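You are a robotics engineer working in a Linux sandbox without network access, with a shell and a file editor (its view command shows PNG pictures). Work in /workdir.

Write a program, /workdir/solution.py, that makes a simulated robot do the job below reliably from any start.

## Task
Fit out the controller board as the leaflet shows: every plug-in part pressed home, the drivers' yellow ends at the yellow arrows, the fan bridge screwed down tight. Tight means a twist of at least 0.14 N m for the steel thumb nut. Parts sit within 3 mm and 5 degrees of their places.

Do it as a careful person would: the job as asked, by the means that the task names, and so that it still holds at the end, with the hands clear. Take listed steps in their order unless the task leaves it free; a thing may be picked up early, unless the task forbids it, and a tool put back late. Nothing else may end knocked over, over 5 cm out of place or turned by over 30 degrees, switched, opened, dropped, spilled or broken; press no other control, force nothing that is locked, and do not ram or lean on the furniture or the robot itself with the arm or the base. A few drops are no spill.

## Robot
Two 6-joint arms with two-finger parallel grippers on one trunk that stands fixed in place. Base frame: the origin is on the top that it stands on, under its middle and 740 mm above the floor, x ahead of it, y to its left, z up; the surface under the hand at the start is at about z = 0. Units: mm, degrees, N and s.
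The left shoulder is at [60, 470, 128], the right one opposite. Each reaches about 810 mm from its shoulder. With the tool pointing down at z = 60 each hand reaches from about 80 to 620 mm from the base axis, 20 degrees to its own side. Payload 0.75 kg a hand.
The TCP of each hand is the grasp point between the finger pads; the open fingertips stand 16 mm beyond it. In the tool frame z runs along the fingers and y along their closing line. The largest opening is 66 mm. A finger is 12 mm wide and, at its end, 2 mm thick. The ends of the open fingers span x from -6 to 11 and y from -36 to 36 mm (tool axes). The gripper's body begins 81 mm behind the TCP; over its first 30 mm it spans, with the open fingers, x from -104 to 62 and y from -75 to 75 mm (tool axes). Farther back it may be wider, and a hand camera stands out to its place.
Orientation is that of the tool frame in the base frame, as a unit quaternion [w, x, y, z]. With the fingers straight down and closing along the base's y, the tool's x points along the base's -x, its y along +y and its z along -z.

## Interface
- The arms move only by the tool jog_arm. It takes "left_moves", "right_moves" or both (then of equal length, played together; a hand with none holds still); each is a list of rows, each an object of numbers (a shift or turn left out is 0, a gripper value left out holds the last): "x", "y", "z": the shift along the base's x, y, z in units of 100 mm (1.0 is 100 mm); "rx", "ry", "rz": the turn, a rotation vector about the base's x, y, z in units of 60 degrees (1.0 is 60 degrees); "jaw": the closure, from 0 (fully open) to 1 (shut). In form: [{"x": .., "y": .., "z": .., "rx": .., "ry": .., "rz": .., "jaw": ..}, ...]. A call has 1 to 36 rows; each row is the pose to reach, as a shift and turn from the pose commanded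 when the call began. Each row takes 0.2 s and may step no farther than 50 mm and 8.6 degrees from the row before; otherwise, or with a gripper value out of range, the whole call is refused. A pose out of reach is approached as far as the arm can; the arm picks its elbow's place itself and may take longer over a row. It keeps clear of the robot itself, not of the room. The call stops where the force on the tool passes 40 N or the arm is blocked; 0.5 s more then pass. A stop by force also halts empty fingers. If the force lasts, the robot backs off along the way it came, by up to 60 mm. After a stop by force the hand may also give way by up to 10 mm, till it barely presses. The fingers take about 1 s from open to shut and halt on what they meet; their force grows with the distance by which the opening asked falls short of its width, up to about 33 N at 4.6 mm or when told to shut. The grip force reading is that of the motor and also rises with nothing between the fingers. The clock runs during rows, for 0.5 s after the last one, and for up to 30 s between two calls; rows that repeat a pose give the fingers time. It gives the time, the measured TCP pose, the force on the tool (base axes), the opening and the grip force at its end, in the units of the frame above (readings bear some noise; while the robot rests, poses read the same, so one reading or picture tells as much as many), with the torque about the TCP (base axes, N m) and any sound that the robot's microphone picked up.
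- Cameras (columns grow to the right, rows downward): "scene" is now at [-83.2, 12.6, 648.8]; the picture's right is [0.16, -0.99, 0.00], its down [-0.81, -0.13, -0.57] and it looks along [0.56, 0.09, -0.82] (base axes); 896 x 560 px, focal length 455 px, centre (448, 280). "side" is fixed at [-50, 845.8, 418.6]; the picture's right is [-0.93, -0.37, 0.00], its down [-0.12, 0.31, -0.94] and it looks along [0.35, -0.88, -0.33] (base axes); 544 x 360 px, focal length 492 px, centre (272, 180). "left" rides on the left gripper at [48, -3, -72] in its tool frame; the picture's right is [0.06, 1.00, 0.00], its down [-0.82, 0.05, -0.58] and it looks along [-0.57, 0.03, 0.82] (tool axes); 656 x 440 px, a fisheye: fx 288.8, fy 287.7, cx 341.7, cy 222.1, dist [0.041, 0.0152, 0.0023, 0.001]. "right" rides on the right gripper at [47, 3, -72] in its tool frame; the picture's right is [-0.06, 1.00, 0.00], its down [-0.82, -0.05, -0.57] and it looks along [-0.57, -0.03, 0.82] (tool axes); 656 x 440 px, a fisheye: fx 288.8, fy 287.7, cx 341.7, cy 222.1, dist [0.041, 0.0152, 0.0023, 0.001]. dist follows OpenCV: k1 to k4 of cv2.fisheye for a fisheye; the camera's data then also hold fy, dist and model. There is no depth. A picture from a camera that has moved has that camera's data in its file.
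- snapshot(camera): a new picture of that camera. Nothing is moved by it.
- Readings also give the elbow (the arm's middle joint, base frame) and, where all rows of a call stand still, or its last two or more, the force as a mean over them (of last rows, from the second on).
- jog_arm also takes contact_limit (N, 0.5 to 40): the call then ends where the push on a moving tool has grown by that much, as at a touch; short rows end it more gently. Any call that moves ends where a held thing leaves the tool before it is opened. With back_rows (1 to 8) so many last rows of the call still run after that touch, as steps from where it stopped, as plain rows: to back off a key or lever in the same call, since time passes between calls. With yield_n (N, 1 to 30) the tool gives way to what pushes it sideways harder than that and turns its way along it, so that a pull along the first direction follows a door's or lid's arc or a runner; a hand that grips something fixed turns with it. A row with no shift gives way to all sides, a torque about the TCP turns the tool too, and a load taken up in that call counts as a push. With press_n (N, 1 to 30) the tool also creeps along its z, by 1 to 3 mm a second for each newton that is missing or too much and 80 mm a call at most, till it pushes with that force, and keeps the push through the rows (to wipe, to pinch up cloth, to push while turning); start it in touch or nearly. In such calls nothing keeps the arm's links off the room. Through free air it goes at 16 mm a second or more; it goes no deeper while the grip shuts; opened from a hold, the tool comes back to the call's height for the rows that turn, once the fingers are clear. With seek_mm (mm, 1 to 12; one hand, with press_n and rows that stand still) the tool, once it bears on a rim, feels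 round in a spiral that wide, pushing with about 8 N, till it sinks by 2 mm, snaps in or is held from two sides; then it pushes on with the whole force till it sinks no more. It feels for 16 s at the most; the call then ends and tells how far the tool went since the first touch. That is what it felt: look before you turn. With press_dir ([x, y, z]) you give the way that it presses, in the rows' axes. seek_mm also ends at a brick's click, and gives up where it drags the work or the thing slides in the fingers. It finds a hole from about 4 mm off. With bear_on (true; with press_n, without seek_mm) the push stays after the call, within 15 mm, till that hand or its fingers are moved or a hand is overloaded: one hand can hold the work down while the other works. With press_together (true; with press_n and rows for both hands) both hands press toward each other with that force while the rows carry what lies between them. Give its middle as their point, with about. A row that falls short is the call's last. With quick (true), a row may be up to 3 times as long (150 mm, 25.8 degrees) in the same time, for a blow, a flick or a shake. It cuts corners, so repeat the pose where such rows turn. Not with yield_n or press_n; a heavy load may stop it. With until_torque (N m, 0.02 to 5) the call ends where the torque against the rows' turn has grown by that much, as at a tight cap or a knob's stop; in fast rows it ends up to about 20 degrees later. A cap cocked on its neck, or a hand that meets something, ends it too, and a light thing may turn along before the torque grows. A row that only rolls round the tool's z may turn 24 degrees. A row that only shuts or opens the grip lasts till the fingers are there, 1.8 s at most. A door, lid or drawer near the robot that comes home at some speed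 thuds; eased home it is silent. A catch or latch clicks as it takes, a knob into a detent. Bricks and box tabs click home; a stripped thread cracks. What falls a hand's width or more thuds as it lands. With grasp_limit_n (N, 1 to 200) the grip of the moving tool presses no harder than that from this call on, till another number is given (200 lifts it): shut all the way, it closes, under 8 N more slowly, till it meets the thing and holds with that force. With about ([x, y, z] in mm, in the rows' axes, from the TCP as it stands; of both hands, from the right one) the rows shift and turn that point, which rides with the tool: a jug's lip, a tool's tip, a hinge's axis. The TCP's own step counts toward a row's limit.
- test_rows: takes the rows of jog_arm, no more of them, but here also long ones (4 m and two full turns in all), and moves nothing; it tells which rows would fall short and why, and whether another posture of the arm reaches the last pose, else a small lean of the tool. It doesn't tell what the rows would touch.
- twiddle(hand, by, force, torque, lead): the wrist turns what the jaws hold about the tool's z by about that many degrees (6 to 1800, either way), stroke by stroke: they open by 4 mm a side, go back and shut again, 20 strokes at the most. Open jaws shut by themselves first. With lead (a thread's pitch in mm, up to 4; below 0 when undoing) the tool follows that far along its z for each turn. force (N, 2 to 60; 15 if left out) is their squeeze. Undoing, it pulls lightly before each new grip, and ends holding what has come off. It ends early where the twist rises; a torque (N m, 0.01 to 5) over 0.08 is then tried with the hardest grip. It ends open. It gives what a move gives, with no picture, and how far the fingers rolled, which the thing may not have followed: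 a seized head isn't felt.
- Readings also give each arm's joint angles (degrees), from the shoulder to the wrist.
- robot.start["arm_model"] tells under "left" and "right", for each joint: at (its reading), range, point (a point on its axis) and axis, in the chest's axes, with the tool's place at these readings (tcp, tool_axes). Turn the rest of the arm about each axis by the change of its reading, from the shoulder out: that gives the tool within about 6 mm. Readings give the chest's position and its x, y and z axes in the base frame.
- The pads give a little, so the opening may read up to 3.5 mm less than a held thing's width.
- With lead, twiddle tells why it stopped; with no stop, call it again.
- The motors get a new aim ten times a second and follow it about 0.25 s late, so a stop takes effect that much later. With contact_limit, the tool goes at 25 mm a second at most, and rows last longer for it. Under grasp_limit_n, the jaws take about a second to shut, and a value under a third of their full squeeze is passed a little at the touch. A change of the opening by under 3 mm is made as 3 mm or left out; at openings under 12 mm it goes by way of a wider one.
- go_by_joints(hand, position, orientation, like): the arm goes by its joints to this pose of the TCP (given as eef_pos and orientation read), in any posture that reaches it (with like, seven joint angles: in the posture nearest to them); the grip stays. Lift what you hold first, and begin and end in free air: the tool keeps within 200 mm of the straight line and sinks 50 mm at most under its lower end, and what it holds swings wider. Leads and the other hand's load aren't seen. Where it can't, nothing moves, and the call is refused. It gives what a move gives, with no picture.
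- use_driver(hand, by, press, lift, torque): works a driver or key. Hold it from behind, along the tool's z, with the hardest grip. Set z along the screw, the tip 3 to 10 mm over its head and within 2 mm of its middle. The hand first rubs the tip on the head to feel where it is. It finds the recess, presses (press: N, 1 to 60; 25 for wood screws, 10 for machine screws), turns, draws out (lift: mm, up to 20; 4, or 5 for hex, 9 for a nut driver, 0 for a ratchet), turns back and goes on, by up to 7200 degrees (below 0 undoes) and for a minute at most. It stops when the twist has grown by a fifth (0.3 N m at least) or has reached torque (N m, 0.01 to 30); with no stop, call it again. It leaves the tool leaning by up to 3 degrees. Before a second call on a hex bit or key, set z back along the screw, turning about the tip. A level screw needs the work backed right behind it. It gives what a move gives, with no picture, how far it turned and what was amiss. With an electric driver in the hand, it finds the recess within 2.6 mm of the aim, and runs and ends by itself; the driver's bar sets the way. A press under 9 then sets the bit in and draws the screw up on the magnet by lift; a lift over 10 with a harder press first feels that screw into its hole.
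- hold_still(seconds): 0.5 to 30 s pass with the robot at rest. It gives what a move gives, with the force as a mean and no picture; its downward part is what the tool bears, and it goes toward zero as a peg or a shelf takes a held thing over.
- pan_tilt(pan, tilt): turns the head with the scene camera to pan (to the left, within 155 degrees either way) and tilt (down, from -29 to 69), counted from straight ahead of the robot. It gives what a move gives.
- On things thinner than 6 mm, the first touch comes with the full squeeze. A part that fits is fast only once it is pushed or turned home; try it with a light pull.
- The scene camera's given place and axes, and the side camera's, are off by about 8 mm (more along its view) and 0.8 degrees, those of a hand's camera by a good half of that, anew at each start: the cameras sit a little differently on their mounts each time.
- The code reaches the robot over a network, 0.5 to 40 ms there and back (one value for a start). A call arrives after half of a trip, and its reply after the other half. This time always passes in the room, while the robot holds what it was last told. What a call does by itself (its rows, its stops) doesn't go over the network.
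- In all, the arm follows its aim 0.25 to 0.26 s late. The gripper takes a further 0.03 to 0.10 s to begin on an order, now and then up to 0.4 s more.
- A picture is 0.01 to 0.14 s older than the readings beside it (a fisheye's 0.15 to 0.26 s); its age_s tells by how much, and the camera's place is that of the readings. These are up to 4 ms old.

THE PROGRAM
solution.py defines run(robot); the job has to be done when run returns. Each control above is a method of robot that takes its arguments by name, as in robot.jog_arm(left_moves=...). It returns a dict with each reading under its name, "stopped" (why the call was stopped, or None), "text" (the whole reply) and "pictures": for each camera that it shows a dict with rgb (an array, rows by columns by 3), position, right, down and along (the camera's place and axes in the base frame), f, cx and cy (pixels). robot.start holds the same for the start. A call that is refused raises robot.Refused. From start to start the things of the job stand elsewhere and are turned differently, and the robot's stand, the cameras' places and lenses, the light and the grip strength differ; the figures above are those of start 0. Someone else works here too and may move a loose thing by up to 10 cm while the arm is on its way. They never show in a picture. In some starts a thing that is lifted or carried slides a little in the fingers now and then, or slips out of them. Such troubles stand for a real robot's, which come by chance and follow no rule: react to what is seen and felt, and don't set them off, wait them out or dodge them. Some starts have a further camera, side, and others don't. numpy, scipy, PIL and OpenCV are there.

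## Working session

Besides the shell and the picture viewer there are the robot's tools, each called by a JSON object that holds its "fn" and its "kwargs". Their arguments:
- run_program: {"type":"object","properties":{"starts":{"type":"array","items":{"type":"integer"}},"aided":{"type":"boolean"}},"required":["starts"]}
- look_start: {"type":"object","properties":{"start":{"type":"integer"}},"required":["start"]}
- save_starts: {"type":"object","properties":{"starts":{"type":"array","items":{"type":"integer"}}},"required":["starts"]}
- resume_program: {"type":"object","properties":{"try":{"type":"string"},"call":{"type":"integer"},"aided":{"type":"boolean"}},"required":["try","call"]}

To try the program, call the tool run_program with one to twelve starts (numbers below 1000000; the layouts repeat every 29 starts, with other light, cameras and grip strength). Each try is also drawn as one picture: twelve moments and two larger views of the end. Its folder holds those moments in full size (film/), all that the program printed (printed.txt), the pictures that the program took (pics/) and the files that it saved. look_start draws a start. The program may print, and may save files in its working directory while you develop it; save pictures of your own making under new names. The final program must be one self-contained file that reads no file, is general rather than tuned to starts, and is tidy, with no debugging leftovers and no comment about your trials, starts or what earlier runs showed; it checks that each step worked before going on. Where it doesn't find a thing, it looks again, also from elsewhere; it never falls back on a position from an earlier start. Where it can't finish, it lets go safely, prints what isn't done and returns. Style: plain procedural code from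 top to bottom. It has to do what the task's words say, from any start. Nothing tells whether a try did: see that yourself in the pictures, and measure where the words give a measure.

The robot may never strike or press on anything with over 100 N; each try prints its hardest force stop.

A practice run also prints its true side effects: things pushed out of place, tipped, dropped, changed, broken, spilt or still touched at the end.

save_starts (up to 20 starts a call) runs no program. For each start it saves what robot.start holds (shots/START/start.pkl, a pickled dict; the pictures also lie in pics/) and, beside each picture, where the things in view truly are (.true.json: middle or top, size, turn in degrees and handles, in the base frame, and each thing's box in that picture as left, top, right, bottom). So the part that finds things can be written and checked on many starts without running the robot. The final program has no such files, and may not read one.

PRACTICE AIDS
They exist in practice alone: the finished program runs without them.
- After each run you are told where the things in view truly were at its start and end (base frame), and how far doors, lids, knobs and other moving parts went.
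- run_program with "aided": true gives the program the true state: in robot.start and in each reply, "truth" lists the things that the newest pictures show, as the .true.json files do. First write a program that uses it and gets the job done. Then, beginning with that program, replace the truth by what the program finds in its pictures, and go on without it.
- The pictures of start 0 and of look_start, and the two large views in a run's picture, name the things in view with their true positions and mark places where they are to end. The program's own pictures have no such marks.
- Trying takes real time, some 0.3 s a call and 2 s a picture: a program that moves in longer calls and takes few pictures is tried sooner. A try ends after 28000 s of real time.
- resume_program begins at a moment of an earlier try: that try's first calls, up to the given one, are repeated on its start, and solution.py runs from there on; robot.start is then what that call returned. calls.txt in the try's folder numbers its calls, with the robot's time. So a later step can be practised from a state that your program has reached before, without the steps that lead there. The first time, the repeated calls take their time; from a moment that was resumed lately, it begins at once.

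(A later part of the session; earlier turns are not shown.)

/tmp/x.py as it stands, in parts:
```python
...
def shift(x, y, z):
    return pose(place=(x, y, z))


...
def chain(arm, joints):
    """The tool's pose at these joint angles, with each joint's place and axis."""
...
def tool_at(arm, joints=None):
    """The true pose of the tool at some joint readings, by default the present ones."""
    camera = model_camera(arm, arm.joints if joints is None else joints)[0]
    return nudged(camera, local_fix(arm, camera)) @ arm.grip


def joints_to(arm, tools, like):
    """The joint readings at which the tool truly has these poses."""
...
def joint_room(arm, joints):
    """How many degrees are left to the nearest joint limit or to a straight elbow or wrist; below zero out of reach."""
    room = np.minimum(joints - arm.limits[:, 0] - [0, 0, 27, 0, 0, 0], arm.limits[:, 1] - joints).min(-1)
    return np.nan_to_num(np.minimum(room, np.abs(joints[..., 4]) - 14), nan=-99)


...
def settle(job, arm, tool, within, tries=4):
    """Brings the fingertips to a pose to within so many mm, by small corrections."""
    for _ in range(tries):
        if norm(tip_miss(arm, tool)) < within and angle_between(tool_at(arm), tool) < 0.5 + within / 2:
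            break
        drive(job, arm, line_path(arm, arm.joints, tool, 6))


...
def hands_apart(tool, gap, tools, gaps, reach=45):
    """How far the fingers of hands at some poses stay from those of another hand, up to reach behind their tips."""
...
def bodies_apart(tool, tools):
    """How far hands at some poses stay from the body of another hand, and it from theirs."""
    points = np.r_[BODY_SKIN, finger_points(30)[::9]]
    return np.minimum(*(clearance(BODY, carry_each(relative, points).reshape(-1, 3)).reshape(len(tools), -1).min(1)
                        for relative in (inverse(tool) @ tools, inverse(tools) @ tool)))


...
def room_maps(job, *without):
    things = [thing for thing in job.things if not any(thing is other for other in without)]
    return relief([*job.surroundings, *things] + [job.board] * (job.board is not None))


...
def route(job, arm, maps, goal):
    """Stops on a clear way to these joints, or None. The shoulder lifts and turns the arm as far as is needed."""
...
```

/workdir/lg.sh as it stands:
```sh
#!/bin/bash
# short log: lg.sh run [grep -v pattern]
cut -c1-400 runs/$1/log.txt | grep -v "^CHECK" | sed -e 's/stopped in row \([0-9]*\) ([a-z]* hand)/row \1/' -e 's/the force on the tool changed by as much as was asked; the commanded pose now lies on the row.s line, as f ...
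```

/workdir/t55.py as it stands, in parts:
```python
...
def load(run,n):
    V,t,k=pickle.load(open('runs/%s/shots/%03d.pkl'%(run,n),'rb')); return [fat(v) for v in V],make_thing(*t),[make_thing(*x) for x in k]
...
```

```bash
cd /workdir; cp -r src /tmp/src_d; cat > t73.py <<'EOF'
import re,glob,numpy as np
np.set_printoptions(precision=2,suppress=True,linewidth=170)
S=[];LE=[]
for r in (22,25,27,28,29,43,44):
    txt=open(f'runs/031_start{r}/settle.txt').read().replace('\n ',' ')
    for l in txt.split('\n'):
        m=re.match(r'(\w+) (\d) (\S+) \[(.*?)\] dq \[(.*?)\] leads \[(.*?)\]',l)
        if not m: continue
        if m[2]=='0': S.append([])
        S[-1].append((float(m[3]),np.abs(np.array(m[5].split(),float)).max(),np.array(m[4].split(),float))); LE.append(np.array(m[6].split(),float))
LE=np.array(LE); print(LE.min(0),LE.max(0),sep='\n')
print('first miss q',np.quantile([s[0][0] for s in S],[.5,.9,.99,1]),'dq',np.quantile([s[0][1] for s in S],[.5,.9,.99,1]))
print(len(S),np.bincount([len(s) for s in S]))
for s in S:
    if max(x[0] for x in s)>2.6: print([x[0] for x in s],s[0][2],s[-1][2])
EOF
timeout 100 python3 t73.py | head -60; ./lg.sh 031_start23 "REFUSED" 200 | grep -n -A22 "worth 0.72" | cut -c1-200 | head -50
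```

```text
[-0.2  -2.   -0.92 -0.37 -0.68 -0.57  0.    0.52 -0.23 -0.14 -0.24 -0.3 ]
[ 0.31 -0.36  0.34  0.74  0.45  0.4   0.3   1.39  0.69  0.55  0.5   0.45]
first miss q [ 1.1   2.38  5.68 12.59] dq [0.25 0.46 0.78 1.29]
962 [  0 283 123 439 117]
[2.97, 0.74, 1.23] [1.83 1.03 2.09] [-0.28 -0.84 -0.85]
[2.63, 1.32, 1.37] [-1.06 -0.48 -2.36] [ 0.23 -0.46 -1.26]
[3.13, 1.21, 0.67] [ 0.44  1.39 -2.77] [-0.54 -0.35  0.16]
[3.72, 1.06, 3.56] [-1.23  0.62 -3.45] [-0.18  1.43 -3.25]
[4.7, 1.26, 0.56] [ 0.69 -1.83  4.27] [ 0.46  0.03 -0.32]
[2.09, 2.63, 0.54] [-0.07 -0.27  2.07] [ 0.28 -0.44  0.14]
[0.87, 2.81, 2.11, 0.64] [ 0.31  0.77 -0.26] [ 0.11 -0.52 -0.36]
[3.59, 2.35, 2.19, 1.85] [-1.53  1.06 -3.07] [-0.17  0.16 -1.84]
[3.97, 1.17, 1.34] [-0.31  1.57 -3.63] [ 0.1  -1.29  0.37]
[7.05, 1.91, 2.8] [-0.77  0.16 -7.  ] [-0.01  1.33 -2.47]
[1.74, 3.06, 1.23] [-0.98  1.2   0.8 ] [-0.41  0.71  0.92]
[3.95, 0.47] [-1.22  3.29 -1.81] [-0.19 -0.32  0.28]
[1.46, 2.79, 2.46] [-0.59 -0.39 -1.28] [ 0.92  1.08 -2.01]
[6.33, 6.17, 7.35] [-0.69  0.49 -6.28] [-0.58  1.54 -7.17]
[5.63, 2.19, 0.83, 0.87] [ 0.29 -0.82  5.56] [ 0.04  0.77 -0.4 ]
[0.64, 1.98, 3.05] [-0.35 -0.52  0.16] [-0.85  0.91 -2.78]
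[4.73, 1.62, 1.0, 0.96] [0.17 1.07 4.6 ] [ 0.81 -0.46  0.22]
[2.62, 2.0, 1.85] [ 0.56 -0.23  2.55] [-0.05 -0.79 -1.68]
[1.95, 4.07, 4.08] [-0.95  0.32 -1.68] [-2.32 -0.38 -3.33]
[4.04, 1.07, 0.81] [0.61 1.72 3.61] [0.19 0.4  0.68]
[5.55, 4.2, 2.04] [-1.73 -1.27 -5.12] [ 0.25 -0.19 -2.02]
[1.89, 3.03, 1.7] [-1.13 -1.12  1.02] [ 0.41  0.15 -1.65]
[3.86, 1.44, 0.65] [ 0.86 -1.29  3.53] [ 0.29  0.56 -0.19]
[3.6, 2.28, 0.5] [-1.65  0.47  3.16] [0.27 0.34 0.26]
[1.66, 2.83, 1.18] [-1.4  -0.63  0.62] [-0.52  0.64  0.83]
[1.89, 3.4, 1.14] [ 0.19 -1.04  1.57] [0.16 0.65 0.92]
[3.77, 0.05] [-0.52 -0.36  3.71] [-0.   -0.05 -0.02]
[1.88, 0.76, 3.16] [ 0.73  0.16 -1.72] [ 0.11  1.08 -2.96]
[12.59, 4.64, 0.6] [ -0.82   1.5  -12.47] [0.2  0.16 0.54]
[3.82, 3.46, 1.03] [0.95 0.44 3.67] [0.43 0.51 0.78]
[3.61, 1.96, 0.63] [-0.27 -0.67  3.53] [0.42 0.45 0.14]
[3.09, 1.39, 0.8] [ 1.36  1.83 -2.09] [ 0.14 -0.68  0.39]
[3.29, 1.96, 1.1] [ 0.57  1.51 -2.86] [ 0.81 -0.05 -0.75]
[2.85, 1.39, 1.28] [ 0.36 -0.48  2.79] [ 0.39 -0.2   1.2 ]
[4.98, 0.16] [1.09 0.98 4.76] [-0.16 -0.01  0.02]
[0.65, 3.37, 2.03] [-0.2   0.04 -0.62] [ 1.35  1.35 -0.7 ]
[5.58, 1.32, 1.03, 0.94] [ 0.13 -0.01  5.58] [ 0.36  0.27 -0.82]
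[0.53, 3.03, 1.27, 0.82] [-0.01 -0.42  0.31] [ 0.63 -0.48 -0.2 ]
[3.94, 0.95, 0.57] [ 0.56 -1.38  3.65] [-0.35  0.03  0.45]
[8.59, 2.72, 3.02] [-0.07 -2.47 -8.23] [-0.28 -0.63 -2.94]
[2.37, 0.91, 3.54] [ 0.18 -0.26  2.35] [0.36 0.74 3.44]
[7.28, 1.02, 1.0] [-0.24 -0.79 -7.23] [-0.79 -0.48  0.4 ]
[1.46, 2.85, 1.46] [-0.64  0.88  0.97] [ 0.16 -1.35 -0.53]
[1.28, 3.27, 3.3] [-0.96  0.28 -0.79] [-0.9  -0.19 -3.17]
[5.75, 2.68, 5.46] [-0.27 -1.6  -5.52] [-0.35 -0.76 -5.4 ]
[3.07, 0.68, 5.88] [-0.15  0.07  3.06] [0.25 1.46 5.69]
[1.61, 2.87, 1.41, 0.42] [ 0.18  0.99 -1.26] [-0.24 -0.25 -0.24]
[4.47, 1.55, 0.96] [-0.35  0.51  4.42] [ 0.94 -0.17  0.01]
[5.93, 2.42, 1.93, 0.61] [0.92 0.5  5.83] [-0.15  0.04 -0.59]
[3.89, 0.62] [ 1.45 -2.17  2.88] [ 0.06  0.08 -0.62]
[2.66, 1.16, 0.89, 0.61] [-2.39  0.23 -1.16] [ 0.37 -0.23 -0.43]
[3.06, 1.27, 2.73] [ 1.71 -0.82  2.4 ] [ 0.99  0.99 -2.35]
[3.97, 1.28, 0.39] [ 1.49 -1.35  3.42] [-0.18  0.34 -0.1 ]
[3.61, 2.78, 1.64] [-0.74 -0.94 -3.4 ] [ 1.25  0.51 -0.93]
[6.63, 1.11, 0.73] [-1.5   0.61 -6.43] [-0.2   0.49  0.5 ]
[3.15, 0.9, 1.37] [-0.83  0.76 -2.94] [ 0.88 -1.04 -0.14]
273:1461/1046/199 meeting [280. -10. 115.] slants 38.0 63.0 worth 0.72 hold 1.00 
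274-1464/1051/200 held right met 0.76 trust 0.42 gap 20.9 moved [ 0.2 -0. 0.1 -0.4 0.5 0.1] true [273.0, -12.0, 114.0] yaw -163.0 tilt 64, off [-0.1 -0.3 -0.7] tilt 64 #72
275-1469/1055/200 meeting [280. -10. 115.] slants 38.0 69.0 worth 0.71 hold 1.00 
276-1472/1060/200 held right met 0.75 trust 0.33 gap 20.9 moved [ 0.1 0. -0.1 0.1 0.3 0. ] true [274.0, -14.0, 116.0] yaw 169.0 tilt 70, off [-0.8 -0.6 -0.7] tilt 69 #73
277-1472/1061/201 reach left 11 met 0.74 [-0.2 -0.4 0.1 -0.2 -0.2 -0.1] fix [ 0.1 -0.6 -0.2 0.1 -0. -0.1] #74
278-1480/1067/201 reach left 0 met 0.72 [ 0.1 0.1 0.7 0.1 -0.4 -0. ] fix [ 0.1 -0.4 -0.2 0.1 0.1 -0.1] #75
279-1486/1071/201 at grip [ 0.47 -0.46 0.01] gap 17.8 F [-0.2, 0.9, -1.3] 
280-1492/1072/201 shut 12.1 of 11.8 
281-1496/1075/201 swing stopped right stopped (right hand): the force on the tool passed its limit at 40 N (the readings are from after the stop) (hand on the other arm); the commanded pose is now the
282-1500/1077/202 swing stopped right stopped (right hand): the arm was blocked (hand on the other arm); the commanded pose is now the measured one 
283-1500/1077/202 put failed 
284-1502/1078/202 swing stopped right stopped (right hand): the force on the tool passed its limit at 40 N (the readings are from after the stop) (hand on the other arm); the commanded pose is now the
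285-1504/1079/203 swing stopped right stopped (right hand): the force on the tool passed its limit at 40 N (the readings are from after the stop) (hand on the other arm); the commanded pose is now the
286-1506/1080/204 swing stopped right stopped (right hand): the force on the tool passed its limit at 40 N (the readings are from after the stop) (hand on the other arm); the commanded pose is now the
287-1507/1081/204 swing stopped right stopped (right hand): the force on the tool passed its limit at 40 N (the readings are from after the stop) (hand on the other arm); the commanded pose is now the
288-1507/1081/204 no way to hover left 
289-1510/1083/205 swing stopped right stopped (right hand): the force on the tool passed its limit at 42 N (the readings are from after the stop) (hand on the other arm); the commanded pose is now the
290-1512/1085/205 swing stopped right stopped (right hand): the force on the tool passed its limit at 47 N (the readings are from after the stop) (hand on the other arm); the commanded pose is now the
291-1515/1087/206 swing stopped right stopped (right hand): the force on the tool passed its limit at 41 N (the readings are from after the stop) (hand on the other arm); the commanded pose is now the
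292-1518/1089/207 swing stopped right stopped (right hand): the force on the tool passed its limit at 49 N (the readings are from after the stop) (hand on the other arm); the commanded pose is now the
293-1518/1089/207 no way to hover left 
294-1520/1091/207 swing stopped right stopped (right hand): the force on the tool passed its limit at 49 N (the readings are from after the stop) (hand on the other arm); the commanded pose is now the
295-1523/1093/208 swing stopped right stopped (right hand): the force on the tool passed its limit at 48 N (the readings are from after the stop) (hand on the other arm); the commanded pose is now the
```

```bash
cd /workdir; ./lg.sh 031_start23 "REFUSED" 330 | sed -n '262,273p;281,282p' ; grep -h "meeting" runs/031_*/log.txt | awk '{print $(NF-2)}' | sort -n | tr '\n' ' '; grep -h "swing stopped right" runs/031_start23/log.txt | head -1 | cut -c1-600; grep -n "^1075\|^1074\|^1073" runs/031_start23/calls.txt | cut -c1-300; ls runs/031_start23/ck
```

```text
1403/1009/180 left true [241.0, 225.0, 25.0] yaw 91.0 tilt 0, off [-0.2 -0.2 -0.2] tilt 0 
1412/1018/181 inspect green plug trust 0.09 met 0.63 ok #68
1412/1019/181 SEAT green plug felt 0.0 aside 0.2 up 0.0 turn 0.7 true [241.0, 225.0, 25.0] yaw 91.0 tilt 0, off [-0.2 -0. -0.1] tilt 0 
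1412/1019/181 done 8 green plug True rss 321 
1412/1019/181 === task 9 orange plug 
1424/1030/182 inspect orange plug trust 0.38 met 0.63 ok #69
1424/1030/197 plan right worth 1.14 hold 0.47 margin 3.0 slant 0 width 22.0 up [ 0. -1. 0.] 
1441/1033/197 reach right 11 met 0.62 [-0.1 0. 0. 0. -0.1 -0.4] fix [-0.3 0. -0.1 -0. -0.1 -0. ] #70
1446/1037/197 reach right 0 met 0.77 [-0. -0. -0.2 0.2 -0.2 -0. ] fix [ 0.1 -0.1 -0.2 0. -0. -0. ] #71
1452/1041/197 at grip [-0.09 -0.27 -0.24] gap 31.0 F [-1.3, -0.2, -0.5] 
1453/1042/197 shut 20.9 of 22.0 
1461/1046/199 meeting [280. -10. 115.] slants 38.0 63.0 worth 0.72 hold 1.00 
1496/1075/201 swing stopped right stopped (right hand): the force on the tool passed its limit at 40 N (the readings are from after the stop) (hand on the other arm); the commanded pose is now the measured one 
1500/1077/202 swing stopped right stopped (right hand): the arm was blocked (hand on the other arm); the commanded pose is now the measured one 
0.62 0.68 0.71 0.72 0.78 0.79 0.84 0.86 0.87 0.91 0.94 1.00 1.01 1.03 1.05 1.06 1.06 1.07 1.07 1.08 1.08 1.10 1.11 1.11 1.12 1.12 1.12 1.13 1.14 1.14 1.15 1.15 1.15 1.15 1.15 1.16 1.18 1.18 1.18 1.18 1.18 1.18 1.18 1.18 1.19 1.19 1.19 1.19 1.20 1.20 1.20 1.20 1.20 1.20 1.20 1.20 1.20 1.20 1.20 1.20 1.20 1.20 1.20 1.20 1.24 1.24 1.25 1.26 1.27 1.28 1.29 1.29 1.29 1.29 1.29 1.29 1.29 1.29 1.29 1.29 1.29 1.29 1.29 1.29 1.29 1.29 1.30 1.30 1.30 1.30 1.30 1.30 1.30 1.30 1.30 1.30 1.30 1.30 1.30 1.30 1.30 1.30 1.30 1.30 1.30 1.30 1.30 1.30 1.30 1.30 1.30 1.30 1.30 1.30 1.30 1.30 1.30 1.30 1.30 1.30 1.30 1.30 1.30 1.30 1496/1075/201 swing stopped right stopped (right hand): the force on the tool passed its limit at 40 N (the readings are from after the stop) (hand on the other arm); the commanded pose is now the measured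 one 
1073:1073 1498.1 s jog_arm
1074:1074 1499.8 s go_by_joints
1075:1075 1501.8 s go_by_joints
1019.pkl
161.pkl
1763.pkl
2041.pkl
2156.pkl
2165.pkl
2174.pkl
2211.pkl
2229.pkl
2272.pkl
233.pkl
2349.pkl
2396.pkl
362.pkl
553.pkl
62.pkl
647.pkl
742.pkl
842.pkl
946.pkl
```

```bash
cd /workdir; cat > t74.py <<'EOF'
from xp import *
job,_=pickle.load(open('runs/031_start23/ck/1019.pkl','rb'))
V,_,_=pickle.load(open('runs/031_start23/shots/073.pkl','rb')); W,_,_=pickle.load(open('runs/031_start23/shots/075.pkl','rb'))
R,L=V[0].tool,W[0].tool@shift(0,0,11); print(R.round(2),L.round(2),sep='\n')
l,r=job.arms['left'],job.arms['right']; l.fix=r.fix=None; l.joints=joints_to(l,L,UPRIGHT_WRIST); l.gap=12; r.gap=30
print('q',l.joints.round(),joints_to(r,R,UPRIGHT_WRIST).round(),'elbow/wrist left',chain(l,l.joints)[1][[2,4]].round())
for b in (0,25,50,75,100):
    T=R@shift(0,0,-b); q=joints_to(r,T,UPRIGHT_WRIST); print(b,q.round(),joint_room(r,q).round(),bodies_apart(L,T[None]).round(),hands_apart(L,12,T[None],np.array([30.]),100).round())
r.joints=joints_to(r,R@shift(0,0,-50),UPRIGHT_WRIST); st=route(job,r,room_maps(job),r.home); print(np.round(st))
for s in np.linspace(0,0.5,11):
    q=r.joints+s*(st[0]-r.joints); T=tool_at(r,q); print('%.2f'%s,T[:3,3].round(),bodies_apart(L,T[None]).round(),hands_apart(L,12,T[None],np.array([30.]),100).round())
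EOF
timeout 100 python3 t74.py
```

```text
[[  0.53  -0.6    0.61 268.34]
 [ -0.69  -0.72  -0.11  -5.09]
 [  0.5   -0.36  -0.79 128.2 ]
 [  0.     0.     0.     1.  ]]
[[ -0.61  -0.52  -0.6  295.5 ]
 [  0.13   0.68  -0.72   2.92]
 [  0.78  -0.51  -0.35 115.79]
 [  0.     0.     0.     1.  ]]
q [ 43. -43.  74.  74.  78.  28.] [-81. -50.  65.  38.  78.  44.] elbow/wrist left [[222. 318. 338.]
 [411. 142. 186.]]
0 [-81. -50.  65.  38.  78.  44.] 41.0 [40.] [1.]
25 [-82. -51.  62.  38.  82.  45.] 42.0 [58.] [21.]
50 [-84. -51.  59.  37.  86.  46.] 40.0 [58.] [39.]
75 [-86. -51.  56.  37.  90.  47.] 36.0 [62.] [55.]
100 [-88. -51.  51.  37.  94.  48.] 32.0 [72.] [79.]
[[-15. -88.  85.   0.  93. -15.]]
0.00 [238.   0. 168.] [58.] [39.]
0.05 [259. -17. 173.] [52.] [31.]
0.10 [279. -36. 178.] [47.] [29.]
0.15 [297. -56. 182.] [40.] [35.]
0.20 [314. -76. 187.] [26.] [56.]
0.25 [328. -96. 192.] [21.] [62.]
0.30 [ 341. -118.  196.] [16.] [75.]
0.35 [ 353. -139.  201.] [30.] [97.]
0.40 [ 362. -160.  205.] [40.] [114.]
0.45 [ 370. -182.  210.] [51.] [118.]
0.50 [ 376. -203.  214.] [73.] [127.]
```

```bash
cd /workdir; cat edit.py; cat src/g_look.py | sed -n '1,60p'; sed -n 1,30p src/f_search.py; grep -n "def make_patch" -A22 src/f_search.py
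```

```text
def sub(p,*pairs):
    p='/workdir/src/'+p+'.py'; s=open(p).read()
    for a,b in pairs:
        assert s.count(a)==1,(p,a,s.count(a)); s=s.replace(a,b)
    open(p,'w').write(s)


# ---------------------------------------------------------------- taking pictures with the hands

@functools.cache
def field_of_view(height, width, x, y, radius):
    rows, columns = np.indices((height, width))
    inside = (np.minimum(rows, height - 1 - rows) > 2) & (np.minimum(columns, width - 1 - columns) > 2)
    return (inside & (np.hypot(columns - x, rows - y) < radius)).astype(np.float32)


def make_view(picture, camera):
    """A picture with its colours balanced on the mat."""
    lens = Record(focal=np.array([picture["f"], picture.get("fy", picture["f"])]),
                  centre=np.array([picture["cx"], picture["cy"]]), dist=picture.get("dist"))
    image = picture["rgb"].astype(np.float32)
    field = field_of_view(*image.shape[:2], *lens.centre, np.inf if lens.dist is None else 1.11 * lens.focal[0])
    valid = field > 0
    mat = (mat_mask(image) > 0) & valid
    gains = PAINT_COLOURS[0] / np.median(image[mat], 0) if mat.sum() > 3000 else np.ones(3)
    noise = 1.5 * np.median(np.abs(image - blur(image, 1.0))[valid]) * gains.mean()
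    balanced = (image * gains).astype(np.float32)
    return Record(lens=lens, pose=camera, valid=field, fingers=[], grain=0.3 + 0.03 * noise,
                  smooth=cv2.convertScaleAbs(blur(balanced, 0.55 + 0.08 * noise)), sharp=blur(balanced, 0.5))


def edges_met(view, thing):
    edges = visible_edges(view, thing, [])
    return np.mean(edge_terms(view, thing.pose, edges, 2)[1]) if len(edges.index) > 30 else 0


def locate(view, doubt, origin, board, others):
    """Corrects a view's pose, known to within doubt, by the grid and the board. Returns what they tell of it."""
    guess, prior = view.pose, inverse(doubt)
    marks = grid_marks(view)
    spread = np.sqrt(np.trace(doubt[3:, 3:]) / 3)
    if spread > 0.009 and len(marks.rays) > 25:
        view.pose, lines = grid_lock(view, marks, 1.2 * spread)
        step = step_between(guess, view.pose)
        likely = doubt[:2, 2:] @ np.linalg.solve(doubt[2:, 2:], step[2:])
        view.pose[:2, 3] += likely + (origin - lines - likely + GRID_PITCH / 2) % GRID_PITCH - GRID_PITCH / 2
        if board is not None:
            view.pose = max((shift(x, y, 0) @ view.pose for x in (0, -GRID_PITCH, GRID_PITCH) for y in (0, -GRID_PITCH, GRID_PITCH)),
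                            key=lambda camera: edges_met(Record(**{**vars(view), "pose": camera}), board))
        marks = grid_marks(view)
    for number, reach in enumerate((8, 5, 3, 2, 1.5, 1.2)):
        misses, moves = grid_terms(view.pose, marks, origin)
        weights = marks.strengths * tapered(misses, 1.2 * reach) / 0.5 ** 2
        view.marks_met = np.sum(np.abs(misses) < 1), len(misses)
        matrix, pull = moves.T * weights @ moves, -moves.T * weights @ misses
        if board is not None and number > 1:
            if number % 2 == 0:
                edges = visible_edges(view, board, others)
            if len(edges.index) > 10:
                misses, weights, moves = edge_terms(view, board.pose, edges, reach)
                moves[:, 3:] += np.cross(board.pose[:3, 3] - view.pose[:3, 3], moves[:, :3])
                weighted = moves.T * weights * tapered(misses, 1.2 * reach) / 0.7 ** 2
                matrix, pull = matrix + weighted @ moves, pull - weighted @ misses
        view.pose = nudged(view.pose, np.linalg.solve(matrix + prior, pull + prior @ step_between(view.pose, guess)))
    return matrix


# ---------------------------------------------------------------- telling paints apart

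LEVELS = 32


def paint_table():
    """For each paint, how likely each colour is under any shade and sheen; the last row is for unknown things."""
    random = np.random.default_rng(1)
    count, rows = 60000, []
    for (*colour, shade, gleam), shiny in zip(PAINTS.values(), SHINY):
        chances = random.random((3, count, 1))
        light = (np.array(colour) / 255) ** 2.2 * np.exp(random.normal(0, shade, (count, 1)))
        light *= np.exp(random.normal(0, 0.04 + 0.08 * np.ptp(colour) / max(colour) + 0.05 * shiny, (count, 3)))
        light *= np.where(chances[0] < 0.25 * shiny, 1.5 * (PAINT_COLOURS[0] / 255) ** 2.2, 1)
        light *= np.where(chances[1] < 0.15, random.uniform(0.1, 0.7, (count, 1)), 1)
        light += random.exponential(gleam, (count, 1)) * np.where(chances[2] < 0.15, 10, 1)
        counts = np.bincount(colour_cells(255 * light ** (1 / 2.2) + random.normal(0, 2.5, (count, 3))), minlength=LEVELS ** 3)
        rows.append(gaussian_filter(counts.reshape((LEVELS,) * 3) / count, 0.6, mode="reflect").ravel() + 2e-7)
    unknown = gaussian_filter(np.mean(rows, 0).reshape((LEVELS,) * 3), 1.0, mode="reflect").ravel()
    return np.array([*rows, unknown], np.float32)


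def colour_cells(colours):
    levels = (np.sqrt(np.clip(colours, 0, 244) / 245) * LEVELS).astype(int)
    return (levels[..., 0] * LEVELS + levels[..., 1]) * LEVELS + levels[..., 2]


PAINT_TABLE = paint_table()
90:def make_patch(view, centre, known, scale=1):
91-    """A view redrawn as seen straight toward centre, with what known things lead one to expect in it."""
92-    eye = view.pose[:3, 3]
93-    depth = norm(centre - eye)
94-    axes = frame(centre - eye, view.pose[:3, 0])
95-    steps = (np.arange(PATCH) - (PATCH - 1) / 2) * PATCH_CELL * scale
96-    rays = unit(np.stack([*np.meshgrid(steps, steps), np.full((PATCH, PATCH), depth)], -1)) @ axes.T
97-    pixels = pixels_of(view, eye + rays)
98-    colours = sample(view.smooth, pixels)
99-    hits = trace([*known, *view.fingers], eye, rays.reshape(-1, 3))
100-    paints = hits.paints.reshape(PATCH, PATCH)
101-    cells = colour_cells(colours)
102-    hidden = (paints == PAINT_NAMES.index("finger")) & (hits.ranges.reshape(PATCH, PATCH) < depth - 22 * scale)
103-    usable = cv2.erode(((sample(view.valid, pixels) > 0.99) & ~hidden).astype(np.uint8), np.ones((5, 5))).astype(np.float32)
104-    tones = blur(np.sqrt(colours + np.float32(4)), 0.8)
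105-    slopes = np.stack([cv2.Sobel(tones, cv2.CV_32F, *order, scale=1 / 8) for order in ((1, 0), (0, 1))], -1)
106-    angles = np.arange(BEARINGS) * np.pi / BEARINGS
107-    strengths = norm(slopes @ np.array([-np.sin(angles), np.cos(angles)], np.float32), axis=2)
108-    strengths = np.maximum(strengths - 0.6 * np.roll(strengths, BEARINGS // 2, 2), 0)
109-    lines = strengths ** 2 / (strengths ** 2 + (0.8 * view.grain) ** 2)
110-    expected = cv2.dilate((cv2.morphologyEx(hits.paints.reshape(PATCH, PATCH).astype(np.uint8), cv2.MORPH_GRADIENT, np.ones((3, 3))) > 0).astype(np.uint8), np.ones((3, 3)))
111-    lines = (lines * (1 - 0.5 * expected[..., None]) - 0.25) * usable[..., None]
112-    return Record(scale=scale, eye=eye, axes=axes, depth=depth, rays=rays, cells=cells, usable=usable, lines=lines,
```

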